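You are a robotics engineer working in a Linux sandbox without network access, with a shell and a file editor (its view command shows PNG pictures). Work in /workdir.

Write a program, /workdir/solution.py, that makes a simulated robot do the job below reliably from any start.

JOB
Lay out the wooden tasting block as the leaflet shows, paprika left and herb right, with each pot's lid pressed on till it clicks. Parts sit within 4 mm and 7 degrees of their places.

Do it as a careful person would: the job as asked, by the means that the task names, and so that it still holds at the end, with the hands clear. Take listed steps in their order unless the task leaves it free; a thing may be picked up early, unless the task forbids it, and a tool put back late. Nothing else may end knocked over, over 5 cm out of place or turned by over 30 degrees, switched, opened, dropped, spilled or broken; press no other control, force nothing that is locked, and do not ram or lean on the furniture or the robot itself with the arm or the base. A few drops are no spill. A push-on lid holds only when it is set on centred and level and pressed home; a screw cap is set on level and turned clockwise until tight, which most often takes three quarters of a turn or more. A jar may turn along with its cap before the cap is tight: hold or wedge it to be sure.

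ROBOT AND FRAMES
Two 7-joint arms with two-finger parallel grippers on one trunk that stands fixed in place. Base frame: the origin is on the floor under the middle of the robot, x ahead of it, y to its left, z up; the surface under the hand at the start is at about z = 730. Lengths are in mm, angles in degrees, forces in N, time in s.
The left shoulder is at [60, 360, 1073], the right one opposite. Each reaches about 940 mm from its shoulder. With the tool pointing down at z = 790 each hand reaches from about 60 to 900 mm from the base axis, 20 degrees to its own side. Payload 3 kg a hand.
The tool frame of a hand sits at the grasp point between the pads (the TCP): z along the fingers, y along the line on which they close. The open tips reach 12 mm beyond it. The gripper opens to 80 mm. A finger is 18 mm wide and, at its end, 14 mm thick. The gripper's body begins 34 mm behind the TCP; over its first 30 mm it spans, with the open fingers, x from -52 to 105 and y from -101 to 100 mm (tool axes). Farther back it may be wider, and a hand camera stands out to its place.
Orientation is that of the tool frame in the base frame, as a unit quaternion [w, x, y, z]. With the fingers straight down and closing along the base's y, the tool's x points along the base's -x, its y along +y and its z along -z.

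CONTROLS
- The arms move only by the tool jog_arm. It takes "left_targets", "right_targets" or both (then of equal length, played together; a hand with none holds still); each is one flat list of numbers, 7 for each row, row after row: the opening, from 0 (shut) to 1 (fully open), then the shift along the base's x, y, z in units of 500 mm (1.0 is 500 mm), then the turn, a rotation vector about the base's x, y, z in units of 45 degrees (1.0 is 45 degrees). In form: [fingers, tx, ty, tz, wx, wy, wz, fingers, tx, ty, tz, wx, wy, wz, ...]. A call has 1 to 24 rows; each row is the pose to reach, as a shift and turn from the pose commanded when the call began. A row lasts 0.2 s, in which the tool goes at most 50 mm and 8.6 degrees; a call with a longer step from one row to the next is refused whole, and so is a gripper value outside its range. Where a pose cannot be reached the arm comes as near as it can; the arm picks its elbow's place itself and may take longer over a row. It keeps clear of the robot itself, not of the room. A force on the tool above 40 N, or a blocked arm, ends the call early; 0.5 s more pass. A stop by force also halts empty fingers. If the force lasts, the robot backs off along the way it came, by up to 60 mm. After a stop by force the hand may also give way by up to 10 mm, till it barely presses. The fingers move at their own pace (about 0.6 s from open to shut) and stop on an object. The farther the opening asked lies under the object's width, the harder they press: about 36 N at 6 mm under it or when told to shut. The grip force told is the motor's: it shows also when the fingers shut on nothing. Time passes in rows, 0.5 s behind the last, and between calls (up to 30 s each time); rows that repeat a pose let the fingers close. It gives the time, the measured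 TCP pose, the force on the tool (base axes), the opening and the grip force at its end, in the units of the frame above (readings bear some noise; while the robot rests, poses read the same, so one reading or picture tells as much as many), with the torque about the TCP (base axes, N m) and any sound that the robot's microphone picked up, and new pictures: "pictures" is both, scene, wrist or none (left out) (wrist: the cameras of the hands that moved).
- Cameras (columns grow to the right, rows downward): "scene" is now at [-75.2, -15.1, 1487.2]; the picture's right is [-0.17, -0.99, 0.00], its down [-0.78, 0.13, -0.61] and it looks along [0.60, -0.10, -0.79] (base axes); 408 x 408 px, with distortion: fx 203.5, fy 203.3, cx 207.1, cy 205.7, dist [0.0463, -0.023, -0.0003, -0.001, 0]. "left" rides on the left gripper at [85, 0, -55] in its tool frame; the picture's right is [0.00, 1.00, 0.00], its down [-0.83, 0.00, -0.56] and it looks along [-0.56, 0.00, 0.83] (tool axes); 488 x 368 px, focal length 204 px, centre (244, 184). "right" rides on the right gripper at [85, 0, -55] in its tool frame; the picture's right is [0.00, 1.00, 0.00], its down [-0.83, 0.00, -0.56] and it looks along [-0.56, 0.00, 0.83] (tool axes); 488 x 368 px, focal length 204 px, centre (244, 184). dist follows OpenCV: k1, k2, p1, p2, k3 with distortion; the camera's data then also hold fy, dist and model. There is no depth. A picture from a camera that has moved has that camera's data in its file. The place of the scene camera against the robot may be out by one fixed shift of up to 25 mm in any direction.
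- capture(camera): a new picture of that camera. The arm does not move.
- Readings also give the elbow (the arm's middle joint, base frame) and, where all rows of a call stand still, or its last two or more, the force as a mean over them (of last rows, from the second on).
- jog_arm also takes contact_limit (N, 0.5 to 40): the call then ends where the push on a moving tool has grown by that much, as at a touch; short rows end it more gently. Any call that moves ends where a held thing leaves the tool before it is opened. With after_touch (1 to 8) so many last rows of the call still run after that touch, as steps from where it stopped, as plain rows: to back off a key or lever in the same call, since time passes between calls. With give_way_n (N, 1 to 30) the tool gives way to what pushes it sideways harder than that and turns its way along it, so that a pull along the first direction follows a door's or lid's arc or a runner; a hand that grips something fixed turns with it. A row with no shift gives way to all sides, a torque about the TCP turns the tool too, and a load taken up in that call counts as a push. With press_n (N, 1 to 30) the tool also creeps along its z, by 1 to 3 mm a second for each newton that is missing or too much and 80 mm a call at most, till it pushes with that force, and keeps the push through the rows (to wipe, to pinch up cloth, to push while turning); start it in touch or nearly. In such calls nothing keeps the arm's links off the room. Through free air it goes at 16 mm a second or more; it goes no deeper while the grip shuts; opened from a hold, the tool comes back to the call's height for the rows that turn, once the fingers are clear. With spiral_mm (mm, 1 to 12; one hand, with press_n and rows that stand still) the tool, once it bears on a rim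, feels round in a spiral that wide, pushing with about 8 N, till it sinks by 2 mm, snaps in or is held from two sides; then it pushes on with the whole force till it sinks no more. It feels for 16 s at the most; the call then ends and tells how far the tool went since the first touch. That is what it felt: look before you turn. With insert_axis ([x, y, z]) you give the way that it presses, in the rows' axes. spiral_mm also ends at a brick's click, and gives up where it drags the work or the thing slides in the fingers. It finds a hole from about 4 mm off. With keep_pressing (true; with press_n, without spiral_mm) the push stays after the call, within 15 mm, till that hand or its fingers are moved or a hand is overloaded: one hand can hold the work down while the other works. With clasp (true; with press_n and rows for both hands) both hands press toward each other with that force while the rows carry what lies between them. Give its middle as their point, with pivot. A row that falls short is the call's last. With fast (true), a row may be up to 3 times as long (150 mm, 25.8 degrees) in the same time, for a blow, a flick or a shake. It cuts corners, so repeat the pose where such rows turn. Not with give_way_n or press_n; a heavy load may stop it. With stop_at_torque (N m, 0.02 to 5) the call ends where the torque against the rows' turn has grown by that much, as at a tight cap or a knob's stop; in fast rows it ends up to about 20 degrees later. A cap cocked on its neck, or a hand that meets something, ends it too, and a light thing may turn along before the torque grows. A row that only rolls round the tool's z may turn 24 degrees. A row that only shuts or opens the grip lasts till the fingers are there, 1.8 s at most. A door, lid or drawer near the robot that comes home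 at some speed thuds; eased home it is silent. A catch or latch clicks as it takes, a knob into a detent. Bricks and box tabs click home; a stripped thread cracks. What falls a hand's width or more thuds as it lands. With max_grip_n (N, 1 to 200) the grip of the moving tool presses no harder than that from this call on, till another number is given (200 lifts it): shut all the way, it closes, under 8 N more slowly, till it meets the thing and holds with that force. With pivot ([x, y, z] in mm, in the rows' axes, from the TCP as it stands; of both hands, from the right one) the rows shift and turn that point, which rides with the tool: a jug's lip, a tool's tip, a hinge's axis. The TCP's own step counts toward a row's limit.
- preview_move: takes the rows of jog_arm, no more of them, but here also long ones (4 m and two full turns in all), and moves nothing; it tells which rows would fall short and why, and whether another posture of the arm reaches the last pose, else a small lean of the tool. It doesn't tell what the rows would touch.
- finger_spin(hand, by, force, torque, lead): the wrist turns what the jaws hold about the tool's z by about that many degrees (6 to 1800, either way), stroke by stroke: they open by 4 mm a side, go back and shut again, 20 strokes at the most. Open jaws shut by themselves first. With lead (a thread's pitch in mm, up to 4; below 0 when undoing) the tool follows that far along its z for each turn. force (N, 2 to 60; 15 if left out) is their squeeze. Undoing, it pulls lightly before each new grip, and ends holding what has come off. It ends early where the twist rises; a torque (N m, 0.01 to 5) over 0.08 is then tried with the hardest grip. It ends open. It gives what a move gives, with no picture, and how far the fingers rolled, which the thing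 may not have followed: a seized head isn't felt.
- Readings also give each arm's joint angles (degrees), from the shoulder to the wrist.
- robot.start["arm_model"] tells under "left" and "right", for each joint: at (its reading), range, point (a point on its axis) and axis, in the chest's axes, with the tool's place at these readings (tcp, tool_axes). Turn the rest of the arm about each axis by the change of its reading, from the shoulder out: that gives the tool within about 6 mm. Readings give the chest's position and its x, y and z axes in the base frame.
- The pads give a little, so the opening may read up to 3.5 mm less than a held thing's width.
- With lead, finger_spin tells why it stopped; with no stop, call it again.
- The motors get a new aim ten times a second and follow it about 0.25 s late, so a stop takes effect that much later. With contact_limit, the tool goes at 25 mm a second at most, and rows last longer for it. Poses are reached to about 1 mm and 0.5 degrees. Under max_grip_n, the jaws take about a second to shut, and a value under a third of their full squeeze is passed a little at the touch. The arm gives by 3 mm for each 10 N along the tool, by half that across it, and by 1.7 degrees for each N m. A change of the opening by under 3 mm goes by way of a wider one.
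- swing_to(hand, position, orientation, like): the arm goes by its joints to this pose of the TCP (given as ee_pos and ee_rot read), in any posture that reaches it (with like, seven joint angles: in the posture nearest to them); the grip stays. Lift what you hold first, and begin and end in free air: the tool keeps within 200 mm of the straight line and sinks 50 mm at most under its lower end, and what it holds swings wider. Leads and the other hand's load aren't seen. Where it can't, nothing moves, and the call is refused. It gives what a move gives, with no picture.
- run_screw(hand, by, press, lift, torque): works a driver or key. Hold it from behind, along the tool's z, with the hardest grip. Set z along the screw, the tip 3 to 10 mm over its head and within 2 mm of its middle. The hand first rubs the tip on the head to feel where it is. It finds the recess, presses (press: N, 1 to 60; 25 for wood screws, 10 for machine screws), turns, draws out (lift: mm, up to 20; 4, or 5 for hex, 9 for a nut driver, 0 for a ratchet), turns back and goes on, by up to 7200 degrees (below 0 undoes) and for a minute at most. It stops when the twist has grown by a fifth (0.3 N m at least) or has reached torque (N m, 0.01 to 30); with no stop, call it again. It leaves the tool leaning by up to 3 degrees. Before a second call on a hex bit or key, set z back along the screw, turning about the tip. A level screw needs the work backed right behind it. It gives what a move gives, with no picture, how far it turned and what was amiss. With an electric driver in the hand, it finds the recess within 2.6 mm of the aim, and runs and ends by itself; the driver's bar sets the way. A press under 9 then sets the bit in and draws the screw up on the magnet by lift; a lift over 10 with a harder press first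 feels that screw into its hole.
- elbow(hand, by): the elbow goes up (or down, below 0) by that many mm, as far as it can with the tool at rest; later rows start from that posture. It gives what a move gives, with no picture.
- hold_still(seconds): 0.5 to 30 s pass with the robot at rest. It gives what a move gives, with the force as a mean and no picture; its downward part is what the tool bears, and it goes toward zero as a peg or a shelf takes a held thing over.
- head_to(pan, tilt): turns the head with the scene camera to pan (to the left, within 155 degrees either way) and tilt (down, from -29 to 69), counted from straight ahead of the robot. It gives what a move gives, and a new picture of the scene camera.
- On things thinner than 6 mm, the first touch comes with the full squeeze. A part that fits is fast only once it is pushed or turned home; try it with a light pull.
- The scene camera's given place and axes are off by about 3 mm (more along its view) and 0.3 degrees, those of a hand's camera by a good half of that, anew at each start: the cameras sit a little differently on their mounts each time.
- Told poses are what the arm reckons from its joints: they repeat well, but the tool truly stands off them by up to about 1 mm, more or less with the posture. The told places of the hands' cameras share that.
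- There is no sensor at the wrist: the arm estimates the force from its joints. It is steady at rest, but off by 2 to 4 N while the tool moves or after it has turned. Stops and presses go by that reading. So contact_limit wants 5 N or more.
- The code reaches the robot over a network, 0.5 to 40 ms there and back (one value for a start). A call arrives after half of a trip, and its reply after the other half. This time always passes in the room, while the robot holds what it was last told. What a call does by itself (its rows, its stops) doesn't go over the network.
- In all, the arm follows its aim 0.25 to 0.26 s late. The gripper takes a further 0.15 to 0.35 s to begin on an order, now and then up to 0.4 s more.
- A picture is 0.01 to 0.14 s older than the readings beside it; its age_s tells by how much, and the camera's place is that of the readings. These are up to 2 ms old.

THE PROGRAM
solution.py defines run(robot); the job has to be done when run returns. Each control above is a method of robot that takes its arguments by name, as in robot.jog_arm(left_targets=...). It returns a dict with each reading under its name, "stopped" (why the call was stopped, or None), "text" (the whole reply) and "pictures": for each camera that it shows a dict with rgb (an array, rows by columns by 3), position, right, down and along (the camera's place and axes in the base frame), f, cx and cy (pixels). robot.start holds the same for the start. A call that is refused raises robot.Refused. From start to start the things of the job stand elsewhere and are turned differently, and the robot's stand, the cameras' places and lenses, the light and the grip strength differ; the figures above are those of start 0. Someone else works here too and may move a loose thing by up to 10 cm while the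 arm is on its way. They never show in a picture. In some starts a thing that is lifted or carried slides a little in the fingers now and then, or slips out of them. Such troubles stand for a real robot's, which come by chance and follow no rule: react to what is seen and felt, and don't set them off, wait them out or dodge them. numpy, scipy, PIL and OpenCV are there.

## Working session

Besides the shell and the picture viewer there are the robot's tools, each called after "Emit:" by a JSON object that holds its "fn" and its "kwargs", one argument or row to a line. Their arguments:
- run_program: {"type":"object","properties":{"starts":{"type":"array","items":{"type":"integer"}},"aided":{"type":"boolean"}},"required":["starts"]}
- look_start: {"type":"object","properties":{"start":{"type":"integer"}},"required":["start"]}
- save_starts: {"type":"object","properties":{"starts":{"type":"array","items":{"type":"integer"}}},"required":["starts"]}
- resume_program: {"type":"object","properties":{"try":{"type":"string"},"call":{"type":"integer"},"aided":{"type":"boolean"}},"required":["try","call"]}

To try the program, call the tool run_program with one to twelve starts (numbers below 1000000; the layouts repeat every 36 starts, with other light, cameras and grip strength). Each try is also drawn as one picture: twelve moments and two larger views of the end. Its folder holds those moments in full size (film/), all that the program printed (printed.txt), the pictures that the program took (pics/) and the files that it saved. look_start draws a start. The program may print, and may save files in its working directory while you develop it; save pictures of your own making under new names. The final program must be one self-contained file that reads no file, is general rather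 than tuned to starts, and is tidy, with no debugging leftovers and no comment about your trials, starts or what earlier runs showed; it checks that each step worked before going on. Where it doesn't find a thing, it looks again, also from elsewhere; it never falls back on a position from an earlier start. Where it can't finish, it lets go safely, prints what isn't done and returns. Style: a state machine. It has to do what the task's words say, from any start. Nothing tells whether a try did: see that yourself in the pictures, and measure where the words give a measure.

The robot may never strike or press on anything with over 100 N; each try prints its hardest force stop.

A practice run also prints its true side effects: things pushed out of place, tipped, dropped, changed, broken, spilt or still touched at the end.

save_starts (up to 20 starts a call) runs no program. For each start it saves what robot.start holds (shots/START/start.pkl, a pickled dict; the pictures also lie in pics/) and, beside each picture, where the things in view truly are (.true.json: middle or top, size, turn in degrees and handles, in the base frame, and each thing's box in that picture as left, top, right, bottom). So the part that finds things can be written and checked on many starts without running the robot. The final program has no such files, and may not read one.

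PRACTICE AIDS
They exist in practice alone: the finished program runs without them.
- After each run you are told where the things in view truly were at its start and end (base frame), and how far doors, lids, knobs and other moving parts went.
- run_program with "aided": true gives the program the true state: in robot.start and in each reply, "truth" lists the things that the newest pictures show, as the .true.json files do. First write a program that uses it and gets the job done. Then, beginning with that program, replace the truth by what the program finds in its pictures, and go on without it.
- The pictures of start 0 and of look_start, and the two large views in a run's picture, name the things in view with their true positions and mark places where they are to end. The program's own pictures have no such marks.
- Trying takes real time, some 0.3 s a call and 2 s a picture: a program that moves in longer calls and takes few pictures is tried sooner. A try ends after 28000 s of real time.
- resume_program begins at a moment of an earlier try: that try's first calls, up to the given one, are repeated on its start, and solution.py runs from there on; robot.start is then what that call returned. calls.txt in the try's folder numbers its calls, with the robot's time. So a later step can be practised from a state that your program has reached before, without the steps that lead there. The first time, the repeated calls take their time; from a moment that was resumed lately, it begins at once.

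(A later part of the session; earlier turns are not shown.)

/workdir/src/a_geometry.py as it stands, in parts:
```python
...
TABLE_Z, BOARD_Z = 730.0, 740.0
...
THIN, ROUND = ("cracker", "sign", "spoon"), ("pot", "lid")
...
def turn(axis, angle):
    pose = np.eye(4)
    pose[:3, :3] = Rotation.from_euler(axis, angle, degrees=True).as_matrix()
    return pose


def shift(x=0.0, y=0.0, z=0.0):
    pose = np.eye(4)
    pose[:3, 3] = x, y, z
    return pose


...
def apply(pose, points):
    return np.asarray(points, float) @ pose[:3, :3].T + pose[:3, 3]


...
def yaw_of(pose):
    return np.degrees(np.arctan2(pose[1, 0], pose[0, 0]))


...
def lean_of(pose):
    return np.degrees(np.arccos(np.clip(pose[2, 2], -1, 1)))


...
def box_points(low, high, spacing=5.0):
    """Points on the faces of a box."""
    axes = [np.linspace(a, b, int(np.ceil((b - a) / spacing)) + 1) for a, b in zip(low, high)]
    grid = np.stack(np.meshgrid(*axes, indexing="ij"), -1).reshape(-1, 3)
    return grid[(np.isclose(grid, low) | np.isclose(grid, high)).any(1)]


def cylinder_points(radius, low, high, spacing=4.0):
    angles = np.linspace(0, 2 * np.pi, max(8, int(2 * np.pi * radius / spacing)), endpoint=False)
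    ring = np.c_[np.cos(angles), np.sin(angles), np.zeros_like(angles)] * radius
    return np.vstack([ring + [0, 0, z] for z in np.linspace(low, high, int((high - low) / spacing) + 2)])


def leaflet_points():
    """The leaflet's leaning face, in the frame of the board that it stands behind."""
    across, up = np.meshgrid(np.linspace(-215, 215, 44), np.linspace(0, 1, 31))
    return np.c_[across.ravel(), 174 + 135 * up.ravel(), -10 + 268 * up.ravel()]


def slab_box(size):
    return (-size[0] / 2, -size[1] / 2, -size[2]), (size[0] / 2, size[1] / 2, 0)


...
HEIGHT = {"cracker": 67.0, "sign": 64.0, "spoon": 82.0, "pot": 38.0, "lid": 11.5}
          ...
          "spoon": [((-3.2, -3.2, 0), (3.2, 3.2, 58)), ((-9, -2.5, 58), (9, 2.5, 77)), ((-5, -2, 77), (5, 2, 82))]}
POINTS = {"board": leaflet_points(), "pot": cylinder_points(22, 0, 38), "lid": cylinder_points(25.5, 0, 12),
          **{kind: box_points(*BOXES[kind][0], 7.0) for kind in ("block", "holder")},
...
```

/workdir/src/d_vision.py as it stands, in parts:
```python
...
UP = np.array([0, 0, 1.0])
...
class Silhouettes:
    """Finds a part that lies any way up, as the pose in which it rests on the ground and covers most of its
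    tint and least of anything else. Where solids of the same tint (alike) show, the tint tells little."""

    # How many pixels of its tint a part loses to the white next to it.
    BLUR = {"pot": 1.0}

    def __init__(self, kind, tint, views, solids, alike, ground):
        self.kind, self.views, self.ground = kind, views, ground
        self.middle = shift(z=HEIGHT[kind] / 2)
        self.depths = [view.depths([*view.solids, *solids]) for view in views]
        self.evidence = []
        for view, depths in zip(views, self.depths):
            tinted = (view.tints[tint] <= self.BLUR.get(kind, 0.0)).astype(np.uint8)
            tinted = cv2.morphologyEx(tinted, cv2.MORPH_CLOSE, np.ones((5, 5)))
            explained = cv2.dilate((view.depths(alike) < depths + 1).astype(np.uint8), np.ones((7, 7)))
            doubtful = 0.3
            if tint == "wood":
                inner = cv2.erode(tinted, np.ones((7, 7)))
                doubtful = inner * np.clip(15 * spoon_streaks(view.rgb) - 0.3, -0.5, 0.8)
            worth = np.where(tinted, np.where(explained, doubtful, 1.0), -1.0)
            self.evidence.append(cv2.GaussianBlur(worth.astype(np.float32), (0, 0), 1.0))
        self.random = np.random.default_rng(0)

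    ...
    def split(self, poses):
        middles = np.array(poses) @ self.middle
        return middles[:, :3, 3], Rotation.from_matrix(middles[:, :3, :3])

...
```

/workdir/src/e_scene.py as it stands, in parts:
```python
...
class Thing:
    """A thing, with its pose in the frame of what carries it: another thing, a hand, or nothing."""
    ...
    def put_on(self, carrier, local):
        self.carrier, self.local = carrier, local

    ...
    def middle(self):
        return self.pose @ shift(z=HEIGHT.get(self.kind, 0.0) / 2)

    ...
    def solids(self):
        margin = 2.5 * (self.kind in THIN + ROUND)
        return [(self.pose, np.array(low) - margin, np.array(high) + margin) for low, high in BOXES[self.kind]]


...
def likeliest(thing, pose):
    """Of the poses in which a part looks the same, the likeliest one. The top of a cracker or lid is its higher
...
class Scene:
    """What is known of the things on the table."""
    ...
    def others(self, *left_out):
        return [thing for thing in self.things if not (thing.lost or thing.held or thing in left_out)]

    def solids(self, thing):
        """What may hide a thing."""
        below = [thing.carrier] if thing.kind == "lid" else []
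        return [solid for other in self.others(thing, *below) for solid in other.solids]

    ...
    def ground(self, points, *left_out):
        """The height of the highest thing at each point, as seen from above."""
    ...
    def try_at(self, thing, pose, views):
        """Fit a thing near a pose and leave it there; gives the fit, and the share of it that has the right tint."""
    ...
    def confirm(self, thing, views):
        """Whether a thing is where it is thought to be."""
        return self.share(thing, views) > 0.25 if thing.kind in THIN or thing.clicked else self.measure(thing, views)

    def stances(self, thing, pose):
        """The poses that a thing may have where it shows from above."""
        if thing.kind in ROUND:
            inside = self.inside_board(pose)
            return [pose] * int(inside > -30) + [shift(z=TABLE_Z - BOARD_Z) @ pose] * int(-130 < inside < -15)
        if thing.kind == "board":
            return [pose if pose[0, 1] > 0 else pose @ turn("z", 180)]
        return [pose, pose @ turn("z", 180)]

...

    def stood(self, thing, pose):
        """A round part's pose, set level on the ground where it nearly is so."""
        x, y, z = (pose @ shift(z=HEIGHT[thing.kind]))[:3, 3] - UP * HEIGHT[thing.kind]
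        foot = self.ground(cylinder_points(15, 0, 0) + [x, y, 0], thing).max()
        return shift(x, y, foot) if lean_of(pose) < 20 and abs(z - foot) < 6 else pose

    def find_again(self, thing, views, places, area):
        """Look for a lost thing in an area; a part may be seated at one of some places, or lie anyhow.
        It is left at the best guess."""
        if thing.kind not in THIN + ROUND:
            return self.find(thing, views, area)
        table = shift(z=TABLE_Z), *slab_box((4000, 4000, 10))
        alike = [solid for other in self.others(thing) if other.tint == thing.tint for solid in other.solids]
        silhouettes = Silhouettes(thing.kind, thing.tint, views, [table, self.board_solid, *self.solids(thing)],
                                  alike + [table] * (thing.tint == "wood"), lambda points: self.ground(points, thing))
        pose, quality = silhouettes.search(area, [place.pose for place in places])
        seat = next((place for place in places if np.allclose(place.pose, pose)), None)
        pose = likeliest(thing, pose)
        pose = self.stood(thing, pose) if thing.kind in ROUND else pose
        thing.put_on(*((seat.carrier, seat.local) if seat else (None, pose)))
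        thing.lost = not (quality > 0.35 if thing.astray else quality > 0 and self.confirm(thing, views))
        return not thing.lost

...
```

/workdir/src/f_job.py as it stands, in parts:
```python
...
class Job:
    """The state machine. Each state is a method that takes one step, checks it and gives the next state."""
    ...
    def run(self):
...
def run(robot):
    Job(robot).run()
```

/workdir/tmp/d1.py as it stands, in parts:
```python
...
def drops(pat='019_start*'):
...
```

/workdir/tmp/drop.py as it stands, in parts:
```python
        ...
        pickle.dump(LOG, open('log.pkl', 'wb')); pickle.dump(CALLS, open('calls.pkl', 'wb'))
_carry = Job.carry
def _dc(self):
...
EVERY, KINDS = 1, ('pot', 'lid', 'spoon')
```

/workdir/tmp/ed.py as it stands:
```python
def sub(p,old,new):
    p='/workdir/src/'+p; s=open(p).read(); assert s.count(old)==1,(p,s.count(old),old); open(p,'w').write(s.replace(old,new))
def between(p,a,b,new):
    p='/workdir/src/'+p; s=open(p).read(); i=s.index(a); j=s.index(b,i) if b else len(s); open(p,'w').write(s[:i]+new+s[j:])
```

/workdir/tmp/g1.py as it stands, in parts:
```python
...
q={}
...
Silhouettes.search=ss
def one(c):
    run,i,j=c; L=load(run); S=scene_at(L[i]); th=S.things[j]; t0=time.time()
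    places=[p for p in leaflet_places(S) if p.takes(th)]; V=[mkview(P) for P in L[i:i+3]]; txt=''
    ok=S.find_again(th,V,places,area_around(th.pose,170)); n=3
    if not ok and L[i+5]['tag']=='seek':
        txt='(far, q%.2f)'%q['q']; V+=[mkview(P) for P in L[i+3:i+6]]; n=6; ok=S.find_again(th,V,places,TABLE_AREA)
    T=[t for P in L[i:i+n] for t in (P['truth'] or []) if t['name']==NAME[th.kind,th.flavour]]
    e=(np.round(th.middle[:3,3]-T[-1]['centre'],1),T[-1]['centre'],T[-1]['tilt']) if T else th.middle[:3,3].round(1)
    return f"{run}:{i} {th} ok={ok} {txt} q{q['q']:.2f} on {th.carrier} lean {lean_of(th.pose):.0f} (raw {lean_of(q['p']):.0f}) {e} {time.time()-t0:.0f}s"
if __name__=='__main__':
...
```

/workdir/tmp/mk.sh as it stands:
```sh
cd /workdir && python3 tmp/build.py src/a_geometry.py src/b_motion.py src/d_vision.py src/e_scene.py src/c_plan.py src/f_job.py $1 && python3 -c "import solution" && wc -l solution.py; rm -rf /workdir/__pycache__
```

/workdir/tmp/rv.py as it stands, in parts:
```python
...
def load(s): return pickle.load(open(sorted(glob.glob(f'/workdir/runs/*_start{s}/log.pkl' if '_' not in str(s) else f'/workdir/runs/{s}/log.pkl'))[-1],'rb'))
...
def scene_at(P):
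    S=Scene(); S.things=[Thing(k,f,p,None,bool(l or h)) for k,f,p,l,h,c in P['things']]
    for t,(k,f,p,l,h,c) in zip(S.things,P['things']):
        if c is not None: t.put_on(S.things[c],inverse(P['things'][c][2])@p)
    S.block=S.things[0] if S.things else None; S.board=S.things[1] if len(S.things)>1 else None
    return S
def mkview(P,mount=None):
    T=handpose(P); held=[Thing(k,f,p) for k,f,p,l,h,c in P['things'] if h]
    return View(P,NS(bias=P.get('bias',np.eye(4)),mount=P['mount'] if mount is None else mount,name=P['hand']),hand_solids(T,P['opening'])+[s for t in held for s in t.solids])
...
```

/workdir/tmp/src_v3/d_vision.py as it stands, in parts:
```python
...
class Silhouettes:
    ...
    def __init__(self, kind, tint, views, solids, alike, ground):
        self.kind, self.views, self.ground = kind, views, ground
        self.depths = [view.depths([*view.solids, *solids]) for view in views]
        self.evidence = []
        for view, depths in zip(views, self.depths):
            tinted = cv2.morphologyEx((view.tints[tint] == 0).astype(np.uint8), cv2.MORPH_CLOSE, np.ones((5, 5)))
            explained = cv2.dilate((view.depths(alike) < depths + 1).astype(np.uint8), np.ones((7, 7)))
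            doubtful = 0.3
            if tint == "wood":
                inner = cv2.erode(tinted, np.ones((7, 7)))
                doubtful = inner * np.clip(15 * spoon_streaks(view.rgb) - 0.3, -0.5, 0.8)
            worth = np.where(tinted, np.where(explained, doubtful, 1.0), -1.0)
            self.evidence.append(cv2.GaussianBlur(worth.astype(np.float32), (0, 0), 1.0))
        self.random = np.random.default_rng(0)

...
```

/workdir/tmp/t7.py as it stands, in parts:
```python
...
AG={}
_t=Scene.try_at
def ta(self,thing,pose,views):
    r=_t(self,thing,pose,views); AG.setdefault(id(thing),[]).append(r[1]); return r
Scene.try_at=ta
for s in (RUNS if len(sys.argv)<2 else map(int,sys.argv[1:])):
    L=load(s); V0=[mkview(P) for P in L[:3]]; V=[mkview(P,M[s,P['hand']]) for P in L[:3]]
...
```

```bash
cd /workdir/tmp; python3 - <<'E'
from ed import *
sub('d_vision.py','''            tinted = (view.tints[tint] <= self.BLUR.get(kind, 0.0)).astype(np.uint8)
            tinted = cv2.morphologyEx(tinted, cv2.MORPH_CLOSE, np.ones((5, 5)))
''','''            tinted = cv2.morphologyEx((view.tints[tint] == 0).astype(np.uint8), cv2.MORPH_CLOSE, np.ones((5, 5)))
''')
sub('d_vision.py','''    # How many pixels of its tint a part loses to the white next to it.
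    BLUR = {"pot": 1.0}

''','')
between('a_geometry.py','def leaflet_points():','def slab_box','')
sub('a_geometry.py','''POINTS = {"board": leaflet_points(), "pot"''','''# The leaflet leans behind the board: its pose in the board's frame, and its box.
LEAFLET = shift(0, 174, -10) @ turn("x", 63.3), (-215, 0, 0), (215, 300, 0)
POINTS = {"board": apply(LEAFLET[0], box_points(*LEAFLET[1:], 10.0)), "pot"''')
sub('e_scene.py','''        table = shift(z=TABLE_Z), *slab_box((4000, 4000, 10))
        alike = [solid for other in self.others(thing) if other.tint == thing.tint for solid in other.solids]
        silhouettes = Silhouettes(thing.kind, thing.tint, views, [table, self.board_solid, *self.solids(thing)],
                                  alike + [table] * (thing.tint == "wood"), lambda points: self.ground(points, thing))
''','''        table, leaflet = (shift(z=TABLE_Z), *slab_box((4000, 4000, 10))), (self.board.pose @ LEAFLET[0], *LEAFLET[1:])
        alike = [solid for other in self.others(thing) if other.tint == thing.tint for solid in other.solids]
        silhouettes = Silhouettes(thing.kind, thing.tint, views, [table, leaflet, self.board_solid, *self.solids(thing)],
                                  alike + [leaflet] + [table] * (thing.tint == "wood"),
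                                  lambda points: self.ground(points, thing))
''')
sub('e_scene.py','''        thing.lost = not (quality > 0.35 if thing.astray else quality > 0 and self.confirm(thing, views))
''','''        if thing.kind in ROUND:
            thing.lost = quality < 0.1 or self.try_at(thing, thing.pose, views)[0].support < 0.5
        else:
            thing.lost = not (self.confirm(thing, views) if seat else quality > 0.35)
''')
sub('e_scene.py','''        It is left at the best guess."""''','''        It is left at the best guess, and a round one is checked by its edges."""''')
s=open('g1.py').read()
s=s.replace("def one(c):","_t=Scene.try_at\ndef tt(self,*a): r=_t(self,*a); q['s']=r[0].support; return r\nScene.try_at=tt\ndef one(c):\n    q['s']=-1").replace("q{q['q']:.2f} on","q{q['q']:.2f} s{q['s']:.2f} on")
open('g1.py','w').write(s)
E
OMP_NUM_THREADS=1 OPENBLAS_NUM_THREADS=1 python3 g1.py '022*' '023*' '020*' | cut -c1-170
```

```text
022_start15:51 paprika pot ok=True  q0.55 s0.85 on None lean 0 (raw 1) (array([ 1. , -1.7, -0. ]), [761.0, 91.0, 759.0], 0) 10s
022_start15:61 herb pot ok=True  q0.71 s0.78 on None lean 0 (raw 4) (array([-0.2, -0.9, -0. ]), [822.0, -193.0, 759.0], 0) 10s
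022_start15:71 paprika lid ok=True  q0.87 s0.92 on None lean 0 (raw 171) (array([ 1.3, -2.2, -0.3]), [752.0, -374.0, 746.0], 0) 6s
022_start15:81 herb lid ok=True  q0.89 s0.96 on None lean 0 (raw 174) (array([ 1.5, -1.3, -0.3]), [857.0, 164.0, 746.0], 0) 6s
022_start22:51 paprika pot ok=True (far, q0.17) q0.10 s0.54 on None lean 17 (raw 13) (array([-107.2, -483.9,  -21.9]), [916.0, -72.0, 761.0], 90) 26s
022_start22:58 paprika pot ok=False (far, q0.22) q0.21 s0.29 on None lean 25 (raw 25) (array([-105.1, -485.4,  -16.8]), [916.0, -72.0, 761.0], 90) 24s
022_start22:82 paprika pot ok=False  q0.15 s0.41 on None lean 37 (raw 37) (array([-105.5, -480.8,  -19.6]), [916.0, -72.0, 761.0], 90) 10s
022_start22:92 herb lid ok=True  q0.90 s1.00 on None lean 0 (raw 3) (array([ 0.9, -0.3, -0.3]), [765.0, 47.0, 746.0], 0) 7s
022_start4:51 paprika pot ok=True  q0.51 s0.76 on None lean 0 (raw 3) (array([ 1.1, -0.3, -0. ]), [764.0, -50.0, 759.0], 0) 10s
022_start4:63 herb pot ok=True  q0.53 s0.92 on None lean 0 (raw 2) (array([ 1.4, -1.9, -0. ]), [780.0, -310.0, 759.0], 0) 10s
022_start4:75 paprika lid ok=True  q0.80 s0.90 on None lean 4 (raw 3) (array([ 0.2, -1.6, -0.5]), [692.0, -305.0, 818.0], 4) 6s
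022_start4:89 paprika lid ok=True  q0.83 s0.96 on None lean 4 (raw 175) (array([ 0.2, -1.3, -0.3]), [692.0, -305.0, 818.0], 4) 8s
022_start4:103 paprika lid ok=True  q0.82 s0.90 on None lean 4 (raw 177) (array([ 0.5, -1.1, -0.6]), [692.0, -305.0, 818.0], 4) 8s
022_start4:117 paprika lid ok=True  q0.83 s0.75 on None lean 0 (raw 7) (array([-0.2, -0.4,  0.2]), [692.0, -305.0, 818.0], 4) 8s
022_start4:131 paprika lid ok=True  q0.82 s0.96 on None lean 4 (raw 1) (array([-0.5, -1. ,  0.2]), [692.0, -305.0, 818.0], 4) 8s
022_start4:145 paprika lid ok=True  q0.81 s0.90 on None lean 3 (raw 178) (array([ 0.8, -1.4, -1. ]), [692.0, -305.0, 818.0], 4) 8s
022_start4:162 herb lid ok=True  q0.63 s0.71 on None lean 26 (raw 158) (array([ 1.3, -1.4,  0. ]), [616.0, -223.0, 781.0], 28) 7s
022_start4:169 herb lid ok=True  q0.62 s0.87 on None lean 24 (raw 20) (array([ 2.5, -0.9, -0.5]), [616.0, -223.0, 781.0], 28) 7s
022_start4:190 herb lid ok=True  q0.61 s0.88 on None lean 26 (raw 163) (array([ 2.4, -0.5, -0.5]), [616.0, -223.0, 781.0], 28) 8s
022_start4:197 herb lid ok=True  q0.63 s0.87 on None lean 24 (raw 159) (array([ 2.7, -1.2, -0.5]), [616.0, -223.0, 781.0], 28) 6s
022_start4:204 herb lid ok=True  q0.62 s0.80 on None lean 24 (raw 160) (array([ 1.3, -1.5,  0.2]), [616.0, -223.0, 781.0], 28) 6s
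022_start7:51 paprika pot ok=True  q0.58 s0.90 on None lean 0 (raw 4) (array([ 0.7,  0.1, -0. ]), [741.0, 12.0, 759.0], 0) 9s
022_start7:63 herb pot ok=True  q0.62 s1.00 on None lean 90 (raw 88) (array([ 2.4, -0.4,  0.6]), [636.0, -161.0, 762.0], 90) 8s
022_start7:85 paprika lid ok=True  q0.86 s0.96 on None lean 0 (raw 8) (array([ 2. , -0.3, -0.3]), [688.0, -382.0, 746.0], 0) 6s
022_start7:89 paprika lid ok=True  q0.72 s1.00 on None lean 0 (raw 3) (array([ 2.1, -0.9, -0.3]), [688.0, -382.0, 746.0], 0) 6s
023_start247:71 paprika lid ok=True  q0.84 s0.90 on None lean 8 (raw 12) [ 747.8 -367.8  748.2] 5s
023_start248:56 herb pot ok=True  q0.72 s0.96 on None lean 0 (raw 1) [ 802.4 -443.5  759. ] 9s
023_start248:61 herb pot ok=True  q0.70 s0.94 on None lean 0 (raw 2) [ 814.2 -389.1  759. ] 8s
023_start249:54 paprika pot ok=True  q0.60 s0.91 on block lean 0 (raw 0) [ 729.8 -269.5  765. ] 8s
023_start249:59 herb pot ok=True  q0.75 s0.94 on None lean 0 (raw 2) [ 779.9 -402.1  759. ] 8s
023_start250:56 paprika pot ok=True  q0.55 s0.89 on None lean 0 (raw 3) [537.9 101.6 749. ] 8s
023_start250:64 herb pot ok=True  q0.74 s0.97 on None lean 0 (raw 2) [ 858.8 -302.2  759. ] 8s
023_start250:119 paprika pot ok=True  q0.11 s0.74 on None lean 134 (raw 128) [594.2 -11.9 783.2] 8s
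020_start237:56 herb pot ok=True  q0.72 s0.95 on None lean 0 (raw 0) [ 778.9 -349.9  759. ] 8s
020_start237:66 paprika lid ok=True  q0.85 s0.95 on None lean 0 (raw 174) [ 724.4 -525.2  745.7] 5s
020_start239:56 herb pot ok=True  q0.73 s0.90 on None lean 0 (raw 3) [ 732.7 -278.6  759. ] 8s
```

```bash
cd /workdir/tmp; python3 - <<'E'
from ed import *
between('e_scene.py','    def stood(','    def find_again','''    def settle(self, thing, views):
        """Fit a round part level on the ground or, failing that, as it seems to lie; gives the fit's support."""
        pose = thing.pose
        x, y, _ = apply(pose, UP * HEIGHT[thing.kind])
        level = shift(x, y, self.ground(cylinder_points(15, 0, 0) + [x, y, 0], thing).max())
        support = self.try_at(thing, level, views)[0].support if thing.carrier is None and lean_of(pose) < 25 else 0.0
        return support if support > 0.7 else self.try_at(thing, pose, views)[0].support

''')
sub('e_scene.py','''        pose = likeliest(thing, pose)
        pose = self.stood(thing, pose) if thing.kind in ROUND else pose
        thing.put_on(*((seat.carrier, seat.local) if seat else (None, pose)))
''','''        thing.put_on(*((seat.carrier, seat.local) if seat else (None, likeliest(thing, pose))))
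''')
sub('e_scene.py','quality < 0.1 or self.try_at(thing, thing.pose, views)[0].support < 0.5','quality * self.settle(thing, views) < 0.2')
sub('d_vision.py','doubtful = 0.3\n','doubtful = 0.3 if kind in THIN else 0.1\n')
E
OMP_NUM_THREADS=1 OPENBLAS_NUM_THREADS=1 python3 g1.py '022_start22' '022_start4' '022_start7' '023*' | cut -c1-170
```

```text
022_start22:51 paprika pot ok=False (far, q0.07) q0.03 s0.47 on None lean 6 (raw 7) (array([-104.7, -488.7,  -24.5]), [916.0, -72.0, 761.0], 90) 21s
022_start22:58 paprika pot ok=False (far, q0.07) q0.08 s0.35 on None lean 11 (raw 13) (array([-103.4, -484. ,  -23.4]), [916.0, -72.0, 761.0], 90) 22s
022_start22:82 paprika pot ok=False  q0.05 s0.36 on None lean 29 (raw 27) (array([-105.7, -488.7,  -17.5]), [916.0, -72.0, 761.0], 90) 10s
022_start22:92 herb lid ok=True  q0.90 s1.00 on None lean 0 (raw 176) (array([ 0.9, -0.3, -0.3]), [765.0, 47.0, 746.0], 0) 6s
022_start4:51 paprika pot ok=True  q0.51 s0.76 on None lean 0 (raw 7) (array([ 1.1, -0.3, -0. ]), [764.0, -50.0, 759.0], 0) 9s
022_start4:63 herb pot ok=True  q0.52 s0.92 on None lean 0 (raw 3) (array([ 1.4, -1.9, -0. ]), [780.0, -310.0, 759.0], 0) 9s
022_start4:75 paprika lid ok=True  q0.80 s0.90 on None lean 4 (raw 2) (array([ 0.2, -1.6, -0.5]), [692.0, -305.0, 818.0], 4) 6s
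022_start4:89 paprika lid ok=True  q0.84 s0.96 on None lean 4 (raw 4) (array([ 0.2, -1.3, -0.3]), [692.0, -305.0, 818.0], 4) 5s
022_start4:103 paprika lid ok=True  q0.81 s0.90 on None lean 4 (raw 3) (array([ 0.5, -1.1, -0.6]), [692.0, -305.0, 818.0], 4) 5s
022_start4:117 paprika lid ok=True  q0.83 s0.76 on None lean 0 (raw 174) (array([-0.2, -0.4,  0.2]), [692.0, -305.0, 818.0], 4) 6s
022_start4:131 paprika lid ok=True  q0.83 s0.96 on None lean 4 (raw 5) (array([-0.5, -1. ,  0.2]), [692.0, -305.0, 818.0], 4) 5s
022_start4:145 paprika lid ok=True  q0.82 s0.90 on None lean 3 (raw 1) (array([ 0.8, -1.4, -1. ]), [692.0, -305.0, 818.0], 4) 6s
022_start4:162 herb lid ok=True  q0.55 s0.86 on None lean 26 (raw 158) (array([ 2.4, -0.2, -0.5]), [616.0, -223.0, 781.0], 28) 5s
022_start4:169 herb lid ok=True  q0.55 s0.86 on None lean 24 (raw 157) (array([ 2.4, -0.7, -0. ]), [616.0, -223.0, 781.0], 28) 6s
022_start4:190 herb lid ok=True  q0.55 s0.88 on None lean 25 (raw 24) (array([ 2.4, -0.5, -0.6]), [616.0, -223.0, 781.0], 28) 5s
022_start4:197 herb lid ok=True  q0.56 s0.76 on None lean 22 (raw 156) (array([ 1.7, -1.8, -0.1]), [616.0, -223.0, 781.0], 28) 5s
022_start4:204 herb lid ok=True  q0.56 s0.76 on None lean 23 (raw 24) (array([ 1.2, -1.6,  0.3]), [616.0, -223.0, 781.0], 28) 5s
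022_start7:51 paprika pot ok=True  q0.58 s0.90 on None lean 0 (raw 3) (array([ 0.7,  0.1, -0. ]), [741.0, 12.0, 759.0], 0) 8s
022_start7:63 herb pot ok=True  q0.62 s1.00 on None lean 90 (raw 88) (array([ 2.4, -0.4,  0.6]), [636.0, -161.0, 762.0], 90) 8s
022_start7:85 paprika lid ok=True  q0.86 s0.96 on None lean 0 (raw 171) (array([ 2. , -0.3, -0.3]), [688.0, -382.0, 746.0], 0) 5s
022_start7:89 paprika lid ok=True  q0.72 s1.00 on None lean 0 (raw 1) (array([ 2.1, -0.9, -0.3]), [688.0, -382.0, 746.0], 0) 6s
023_start247:71 paprika lid ok=True  q0.84 s0.90 on None lean 8 (raw 167) [ 747.8 -367.8  748.2] 6s
023_start248:56 herb pot ok=True  q0.72 s0.96 on None lean 0 (raw 1) [ 802.4 -443.5  759. ] 8s
023_start248:61 herb pot ok=True  q0.70 s0.94 on None lean 0 (raw 1) [ 814.2 -389.1  759. ] 8s
023_start249:54 paprika pot ok=True  q0.60 s0.91 on block lean 0 (raw 0) [ 729.8 -269.5  765. ] 8s
023_start249:59 herb pot ok=True  q0.75 s0.94 on None lean 0 (raw 3) [ 779.9 -402.1  759. ] 8s
023_start250:56 paprika pot ok=True  q0.55 s0.89 on None lean 0 (raw 3) [537.9 101.6 749. ] 8s
023_start250:64 herb pot ok=True  q0.74 s0.97 on None lean 0 (raw 2) [ 858.8 -302.2  759. ] 7s
023_start250:119 paprika pot ok=False (far, q0.14) q0.06 s0.48 on None lean 8 (raw 8) [ 540.9 -394.1  725.9] 21s
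```

```bash
cd /workdir/tmp; cat > g3.py <<'E'
# offline: the 29 thin drops against the truth
from d1 import *
from multiprocessing import Pool
q={}
_s=Silhouettes.search
def ss(self,a,l): r=_s(self,a,l); q['q']=r[1]; return r
Silhouettes.search=ss
def one(run):
    out=[]; extra=[]
    for _,i,name,t in drops(run):
        L=load(run); V=[mkview(P) for P in L[i:i+3]]; S=scene_at(L[i]); S.things+=extra
        kind=name.split()[-1]; c=np.array(t['centre']); th=Thing(kind,name.split()[0] if kind!='spoon' else None,shift(*c),lost=True); t0=time.time()
        ok=S.find_again(th,V,[],(c[:2]-150,c[:2]+150)); extra.append(th); lean=lean_of(th.pose)
        if kind=='cracker' and abs(180-lean-t['tilt'])<abs(lean-t['tilt']): lean=180-lean
        out.append(f"{run[9:]}:{i} {name[-7:]} {ok} q{q['q']:.2f} err {(th.middle[:3,3]-c).round(1)} tilt {t['tilt']} {lean:.0f} yaw {t['yaw']:.0f} {yaw_of(th.pose):.0f}")
    return out
if __name__=='__main__':
    print('\n'.join(sum(Pool(2).map(one,[d.split('/')[-1] for d in sorted(glob.glob('/workdir/runs/019*'))]),[])))
E
OMP_NUM_THREADS=1 OPENBLAS_NUM_THREADS=1 python3 g3.py
```

```text
19:16 cracker True q0.62 err [-0.7 -3.  -0.8] tilt 6 7 yaw -90 -89
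19:26 cracker True q0.45 err [-1.9 -2.8  4.5] tilt 30 30 yaw -90 90
3:11 cracker True q0.93 err [-1.9 -0.2  2. ] tilt 90 89 yaw 0 -128
3:21 cracker True q0.86 err [-1.8  1.8  5.3] tilt 33 28 yaw -90 89
3:31 cracker True q0.94 err [-2.4 -0.1  2.9] tilt 90 90 yaw 67 -166
3:63 rb sign True q0.75 err [-0.5  0.8  1.3] tilt 0 0 yaw -90 90
3:73 spoon True q0.62 err [-1.1  1.7 -0.6] tilt 84 88 yaw -62 -151
4:16 cracker True q0.51 err [-1.1 -1.3  0.2] tilt 0 1 yaw -90 -90
4:26 cracker True q0.85 err [-0.9 -1.1  0.2] tilt 108 109 yaw -180 5
4:36 cracker True q0.62 err [ 0.5 -0.3 -0.1] tilt 23 23 yaw -89 -88
4:46 rb sign True q0.71 err [-0.6 -0.5  1.7] tilt 37 37 yaw -90 -89
4:56 spoon True q0.80 err [-0.9 -0.7 -1.6] tilt 0 2 yaw -90 87
6:16 cracker True q0.91 err [ 0.3  1.  -0.1] tilt 67 64 yaw -100 74
6:26 cracker True q0.48 err [-1.5  3.5  4. ] tilt 32 29 yaw -90 89
6:96 rb sign True q0.82 err [0.7 0.1 1.1] tilt 90 90 yaw 169 -11
6:106 spoon True q0.66 err [-0.1  0.  -1.3] tilt 3 5 yaw -90 78
7:11 cracker True q0.92 err [ 1.8 -0.2 -0. ] tilt 102 106 yaw -2 8
7:21 cracker True q0.54 err [ 0.3 -1.3  2.3] tilt 35 31 yaw 72 72
7:31 cracker True q0.93 err [ 2.3 -0.3  1.3] tilt 107 110 yaw 14 22
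7:41 ka sign True q0.74 err [ 1.6 -0.1 -1.1] tilt 0 2 yaw -91 88
7:51 spoon True q0.74 err [-0.3  0.8 -0.1] tilt 92 95 yaw 77 -103
8:11 cracker True q0.86 err [-0.4 -0.9 -0.1] tilt 2 3 yaw -68 -70
8:21 cracker True q0.92 err [-0.  -1.4  3.5] tilt 90 86 yaw 120 -16
8:28 cracker True q0.90 err [-0.2  0.1 -1.2] tilt 91 92 yaw -151 -5
8:35 cracker True q0.92 err [-0.5 -0.4  0. ] tilt 90 85 yaw 135 -45
8:42 cracker True q0.93 err [-74.  -90.7   0.9] tilt 90 92 yaw -97 175
8:49 ka sign True q0.73 err [ 0.1 -0.8  0.1] tilt 118 119 yaw 133 -49
8:59 spoon True q0.62 err [-0.7 -0.5  4.1] tilt 90 92 yaw -132 -133
8:66 spoon True q0.63 err [-1.2  0.6  2.7] tilt 92 93 yaw 12 11
```

```bash
cd /workdir/tmp; python3 - <<'E'
from ed import *
sub('e_scene.py','''alike + [leaflet] + [table] * (thing.tint == "wood"),
                                  lambda points: self.ground(points, thing))''','''alike + [table] * (thing.tint == "wood"), lambda points: self.ground(points, thing))''')
E
OMP_NUM_THREADS=1 OPENBLAS_NUM_THREADS=1 python3 g1.py '022_start22' '023_start250' | cut -c1-170
cd /workdir; python3 - <<'E'
s=open('tmp/drop.py').read(); dev=open('tmp/dev.py').read()
open('tmp/dropfix.py','w').write(s[s.index('_carry = Job.carry'):])
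E
cat > tmp/mkdrop.sh <<'E'
# usage: mkdrop.sh "EVERY, KINDS"
cd /workdir; cat tmp/dev.py > tmp/drop.py; grep -v '^EVERY' tmp/dropfix.py >> tmp/drop.py; echo "EVERY, KINDS = $1" >> tmp/drop.py; sh tmp/mk.sh tmp/drop.py
E
sh tmp/mkdrop.sh "1, ('pot','lid','spoon')"
```

```text
022_start22:51 paprika pot ok=True (far, q0.07) q0.27 s0.85 on None lean 90 (raw 94) (array([ 0.6, -0.7,  0.5]), [916.0, -72.0, 761.0], 90) 25s
022_start22:58 paprika pot ok=False (far, q0.07) q0.07 s0.40 on None lean 9 (raw 14) (array([-104.2, -483.1,  -22.8]), [916.0, -72.0, 761.0], 90) 25s
022_start22:82 paprika pot ok=False  q0.05 s0.36 on None lean 29 (raw 27) (array([-105.7, -488.7,  -17.5]), [916.0, -72.0, 761.0], 90) 10s
022_start22:92 herb lid ok=True  q0.90 s1.00 on None lean 0 (raw 178) (array([ 0.9, -0.3, -0.3]), [765.0, 47.0, 746.0], 0) 6s
023_start250:56 paprika pot ok=True  q0.55 s0.89 on None lean 0 (raw 3) [537.9 101.6 749. ] 9s
023_start250:64 herb pot ok=True  q0.74 s0.97 on None lean 0 (raw 2) [ 858.8 -302.2  759. ] 8s
023_start250:119 paprika pot ok=False (far, q0.14) q0.20 s0.25 on None lean 51 (raw 48) [ 961.8 -196.7  752.1] 21s
1976 solution.py
```

Emit:
{"fn": "run_program", "kwargs": {
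  "starts": [4,7,15,22],
  "aided": true
}}

```text
start 4: the program ran to its end; ended at 1003 s after 575 calls; force stops 0; side effects: none; picture: runs/025_start4/film.png
truly, at the start (base frame, mm): tasting block middle [655.0, -210.0, 752.0], turned -90.0 degrees; paprika cracker middle [625.0, -393.0, 777.0], turned -90.0 degrees; paprika cracker middle [625.0, 79.0, 777.0], turned -90.0 degrees; paprika cracker middle [625.0, -449.0, 777.0], turned -90.0 degrees; paprika dip pot middle [765.0, -34.0, 759.0], turned -134.0 degrees; tasting spoon middle [607.0, -27.0, 785.0], turned -90.0 degrees; paprika sign middle [643.0, -494.0, 776.0], turned -90.0 degrees; herb cracker middle [625.0, 107.0, 777.0], turned -90.0 degrees; herb cracker middle [625.0, -421.0, 777.0], turned -90.0 degrees; herb cracker middle [625.0, 51.0, 777.0], turned -90.0 degrees; herb dip pot middle [788.0, -294.0, 759.0], turned -127.0 degrees; tasting spoon middle [607.0, -527.0, 785.0], turned -90.0 degrees; herb sign middle [643.0, 6.0, 776.0], turned -90.0 degrees; orange pot lid middle [762.0, -474.0, 746.0], turned 152.0 degrees; green pot lid middle [794.0, 71.0, 746.0], turned 104.0 degrees; slotted holder middle [625.0, -460.0, 750.0], turned -90.0 degrees
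truly, at the end (base frame, mm): tasting block middle [655.0, -210.0, 752.0], turned -90.0 degrees; paprika cracker middle [690.0, -188.0, 779.0], turned -90.0 degrees; paprika cracker middle [690.0, -136.0, 779.0], turned -90.0 degrees; paprika cracker middle [689.0, -162.0, 779.0], turned -90.0 degrees; paprika dip pot middle [617.0, -165.0, 765.0], turned 170.0 degrees; tasting spoon middle [617.0, -105.0, 787.0], turned 90.0 degrees; paprika sign middle [690.0, -102.0, 778.0], turned -90.0 degrees; herb cracker middle [689.0, -232.0, 779.0], turned -90.0 degrees; herb cracker middle [690.0, -257.0, 779.0], turned -90.0 degrees; herb cracker middle [690.0, -283.0, 779.0], turned -90.0 degrees; herb dip pot middle [820.0, -272.0, 759.0], turned -48.0 degrees; tasting spoon middle [616.0, -314.0, 787.0], turned 90.0 degrees; herb sign middle [690.0, -318.0, 778.0], turned -90.0 degrees; orange pot lid middle [617.0, -165.0, 783.0], turned 164.0 degrees; green pot lid middle [794.0, 71.0, 746.0], turned 104.0 degrees; slotted holder middle [625.0, -460.0, 750.0], turned -90.0 degrees
CARRY: practice drop of the paprika pot
CARRY: practice drop of the herb pot
CARRY: the paprika lid slipped out
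CARRY: the spoon slipped out
CARRY: practice drop of the spoon
Not done: 1 x herb pot, 1 x herb lid

start 7: the program ran to its end; ended at 1132 s after 523 calls; force stops 0; side effects: none; picture: runs/025_start7/film.png
truly, at the start (base frame, mm): tasting block middle [541.0, -112.0, 752.0], turned 72.0 degrees; paprika cracker middle [558.0, -298.0, 777.0], turned -92.0 degrees; paprika cracker middle [571.0, 174.0, 777.0], turned -92.0 degrees; paprika cracker middle [557.0, -354.0, 777.0], turned -92.0 degrees; paprika dip pot middle [714.0, 20.0, 759.0], turned -20.0 degrees; tasting spoon middle [550.0, 69.0, 785.0], turned -92.0 degrees; paprika sign middle [573.0, -399.0, 776.0], turned -92.0 degrees; herb cracker middle [572.0, 202.0, 777.0], turned -92.0 degrees; herb cracker middle [557.0, -326.0, 777.0], turned -92.0 degrees; herb cracker middle [570.0, 146.0, 777.0], turned -92.0 degrees; herb dip pot middle [689.0, -293.0, 759.0], turned -171.0 degrees; tasting spoon middle [536.0, -431.0, 785.0], turned -92.0 degrees; herb sign middle [587.0, 101.0, 776.0], turned -92.0 degrees; orange pot lid middle [700.0, -376.0, 746.0], turned 142.0 degrees; green pot lid middle [736.0, 214.0, 746.0], turned -39.0 degrees; slotted holder middle [570.0, 135.0, 750.0], turned -92.0 degrees
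truly, at the end (base frame, mm): tasting block middle [541.0, -113.0, 752.0], turned 72.0 degrees; paprika cracker middle [503.0, -123.0, 779.0], turned 71.0 degrees; paprika cracker middle [486.0, -172.0, 779.0], turned 71.0 degrees; paprika cracker middle [494.0, -148.0, 779.0], turned 72.0 degrees; paprika dip pot middle [564.0, -167.0, 765.0], turned -28.0 degrees; tasting spoon middle [576.0, 15.0, 767.0], turned -103.0 degrees; paprika sign middle [475.0, -204.0, 778.0], turned 71.0 degrees; herb cracker middle [517.0, -81.0, 779.0], turned 72.0 degrees; herb cracker middle [525.0, -56.0, 779.0], turned 72.0 degrees; herb cracker middle [533.0, -31.0, 779.0], turned 72.0 degrees; herb dip pot middle [654.0, -145.0, 762.0], turned -108.0 degrees; tasting spoon middle [545.0, -224.0, 787.0], turned 71.0 degrees; herb sign middle [542.0, 0.0, 778.0], turned 73.0 degrees; orange pot lid middle [564.0, -167.0, 783.0], turned 135.0 degrees; green pot lid middle [736.0, 214.0, 746.0], turned -39.0 degrees; slotted holder middle [556.0, -365.0, 750.0], turned -92.0 degrees
CARRY: the paprika pot slipped out
CARRY: practice drop of the herb pot
CARRY: the paprika lid slipped out
CARRY: practice drop of the spoon
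CARRY: practice drop of the spoon
APPROACH: the left hand fell short
APPROACH: the left hand fell short
APPROACH: the left hand fell short
APPROACH: the left hand fell short
APPROACH: the left hand fell short
Not done: 1 x herb pot, 1 x herb lid, 1 x herb spoon

start 15: the program ran to its end; ended at 923 s after 506 calls; force stops 0; side effects: none; picture: runs/025_start15/film.png
truly, at the start (base frame, mm): tasting block middle [705.0, -96.0, 752.0], turned -92.0 degrees; paprika cracker middle [659.0, -288.0, 777.0], turned -91.0 degrees; paprika cracker middle [669.0, 184.0, 777.0], turned -91.0 degrees; paprika cracker middle [658.0, -344.0, 777.0], turned -91.0 degrees; paprika dip pot middle [748.0, 95.0, 759.0], turned -56.0 degrees; tasting spoon middle [649.0, 79.0, 785.0], turned -91.0 degrees; paprika sign middle [675.0, -389.0, 776.0], turned -91.0 degrees; herb cracker middle [670.0, 212.0, 777.0], turned -91.0 degrees; herb cracker middle [658.0, -316.0, 777.0], turned -91.0 degrees; herb cracker middle [669.0, 156.0, 777.0], turned -91.0 degrees; herb dip pot middle [835.0, -219.0, 759.0], turned -31.0 degrees; tasting spoon middle [638.0, -421.0, 785.0], turned -91.0 degrees; herb sign middle [686.0, 111.0, 776.0], turned -91.0 degrees; orange pot lid middle [748.0, -399.0, 746.0], turned -133.0 degrees; green pot lid middle [888.0, 169.0, 746.0], turned 96.0 degrees; slotted holder middle [668.0, 145.0, 750.0], turned -91.0 degrees
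truly, at the end (base frame, mm): tasting block middle [705.0, -96.0, 752.0], turned -92.0 degrees; paprika cracker middle [741.0, -76.0, 779.0], turned -92.0 degrees; paprika cracker middle [743.0, -23.0, 779.0], turned -92.0 degrees; paprika cracker middle [742.0, -50.0, 779.0], turned -92.0 degrees; paprika dip pot middle [668.0, -50.0, 765.0], turned 155.0 degrees; tasting spoon middle [670.0, 9.0, 787.0], turned -94.0 degrees; paprika sign middle [745.0, 10.0, 778.0], turned -92.0 degrees; herb cracker middle [738.0, -172.0, 779.0], turned -92.0 degrees; herb cracker middle [739.0, -120.0, 779.0], turned -92.0 degrees; herb cracker middle [738.0, -146.0, 779.0], turned -92.0 degrees; herb dip pot middle [665.0, -140.0, 765.0], turned -28.0 degrees; tasting spoon middle [665.0, -196.0, 787.0], turned -90.0 degrees; herb sign middle [737.0, -204.0, 778.0], turned -92.0 degrees; orange pot lid middle [668.0, -50.0, 783.0], turned -119.0 degrees; green pot lid middle [673.0, -102.0, 780.0], turned 87.0 degrees; slotted holder middle [657.0, -356.0, 750.0], turned -91.0 degrees
CARRY: practice drop of the paprika pot
CARRY: practice drop of the herb pot
CARRY: the paprika lid slipped out
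CARRY: practice drop of the herb lid
CARRY: the spoon slipped out
CARRY: practice drop of the spoon
Not done: 1 x herb lid

start 22: the program ran to its end; ended at 1058 s after 648 calls; force stops 0; side effects: none; picture: runs/025_start22/film.png
truly, at the start (base frame, mm): tasting block middle [626.0, -242.0, 752.0], turned 19.0 degrees; paprika cracker middle [675.0, -393.0, 777.0], turned -90.0 degrees; paprika cracker middle [675.0, 79.0, 777.0], turned -90.0 degrees; paprika cracker middle [675.0, -449.0, 777.0], turned -90.0 degrees; paprika dip pot middle [760.0, 21.0, 759.0], turned -157.0 degrees; tasting spoon middle [657.0, -27.0, 785.0], turned -90.0 degrees; paprika sign middle [693.0, -494.0, 776.0], turned -90.0 degrees; herb cracker middle [675.0, 107.0, 777.0], turned -90.0 degrees; herb cracker middle [675.0, -421.0, 777.0], turned -90.0 degrees; herb cracker middle [675.0, 51.0, 777.0], turned -90.0 degrees; herb dip pot middle [859.0, -416.0, 759.0], turned 171.0 degrees; tasting spoon middle [657.0, -527.0, 785.0], turned -90.0 degrees; herb sign middle [693.0, 6.0, 776.0], turned -90.0 degrees; orange pot lid middle [808.0, -556.0, 746.0], turned 25.0 degrees; green pot lid middle [824.0, 102.0, 746.0], turned -132.0 degrees; slotted holder middle [675.0, 40.0, 750.0], turned -90.0 degrees
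truly, at the end (base frame, mm): tasting block middle [626.0, -242.0, 752.0], turned 19.0 degrees; paprika cracker middle [595.0, -217.0, 779.0], turned 19.0 degrees; paprika cracker middle [546.0, -234.0, 779.0], turned 19.0 degrees; paprika cracker middle [571.0, -225.0, 779.0], turned 19.0 degrees; paprika dip pot middle [596.0, -294.0, 765.0], turned -117.0 degrees; tasting spoon middle [540.0, -312.0, 787.0], turned 14.0 degrees; paprika sign middle [513.0, -244.0, 778.0], turned 18.0 degrees; herb cracker middle [637.0, -203.0, 779.0], turned 19.0 degrees; herb cracker middle [662.0, -194.0, 779.0], turned 19.0 degrees; herb cracker middle [686.0, -186.0, 779.0], turned 19.0 degrees; herb dip pot middle [681.0, -263.0, 765.0], turned -38.0 degrees; tasting spoon middle [603.0, -543.0, 749.0], turned -69.0 degrees; herb sign middle [718.0, -174.0, 778.0], turned 19.0 degrees; orange pot lid middle [596.0, -294.0, 783.0], turned 99.0 degrees; green pot lid middle [681.0, -263.0, 783.0], turned 95.0 degrees; slotted holder middle [675.0, -460.0, 750.0], turned -90.0 degrees
CARRY: practice drop of the paprika pot
CARRY: practice drop of the herb pot
CARRY: practice drop of the paprika lid
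CARRY: the herb lid slipped out
CARRY: the spoon slipped out
GRASP: the fingers did not close on the spoon
GRASP: the fingers did not close on the spoon
GRASP: the fingers did not close on the spoon
GRASP: the fingers did not close on the spoon
GRASP: the fingers did not close on the spoon
CARRY: practice drop of the spoon
Not done: 1 x herb spoon
```

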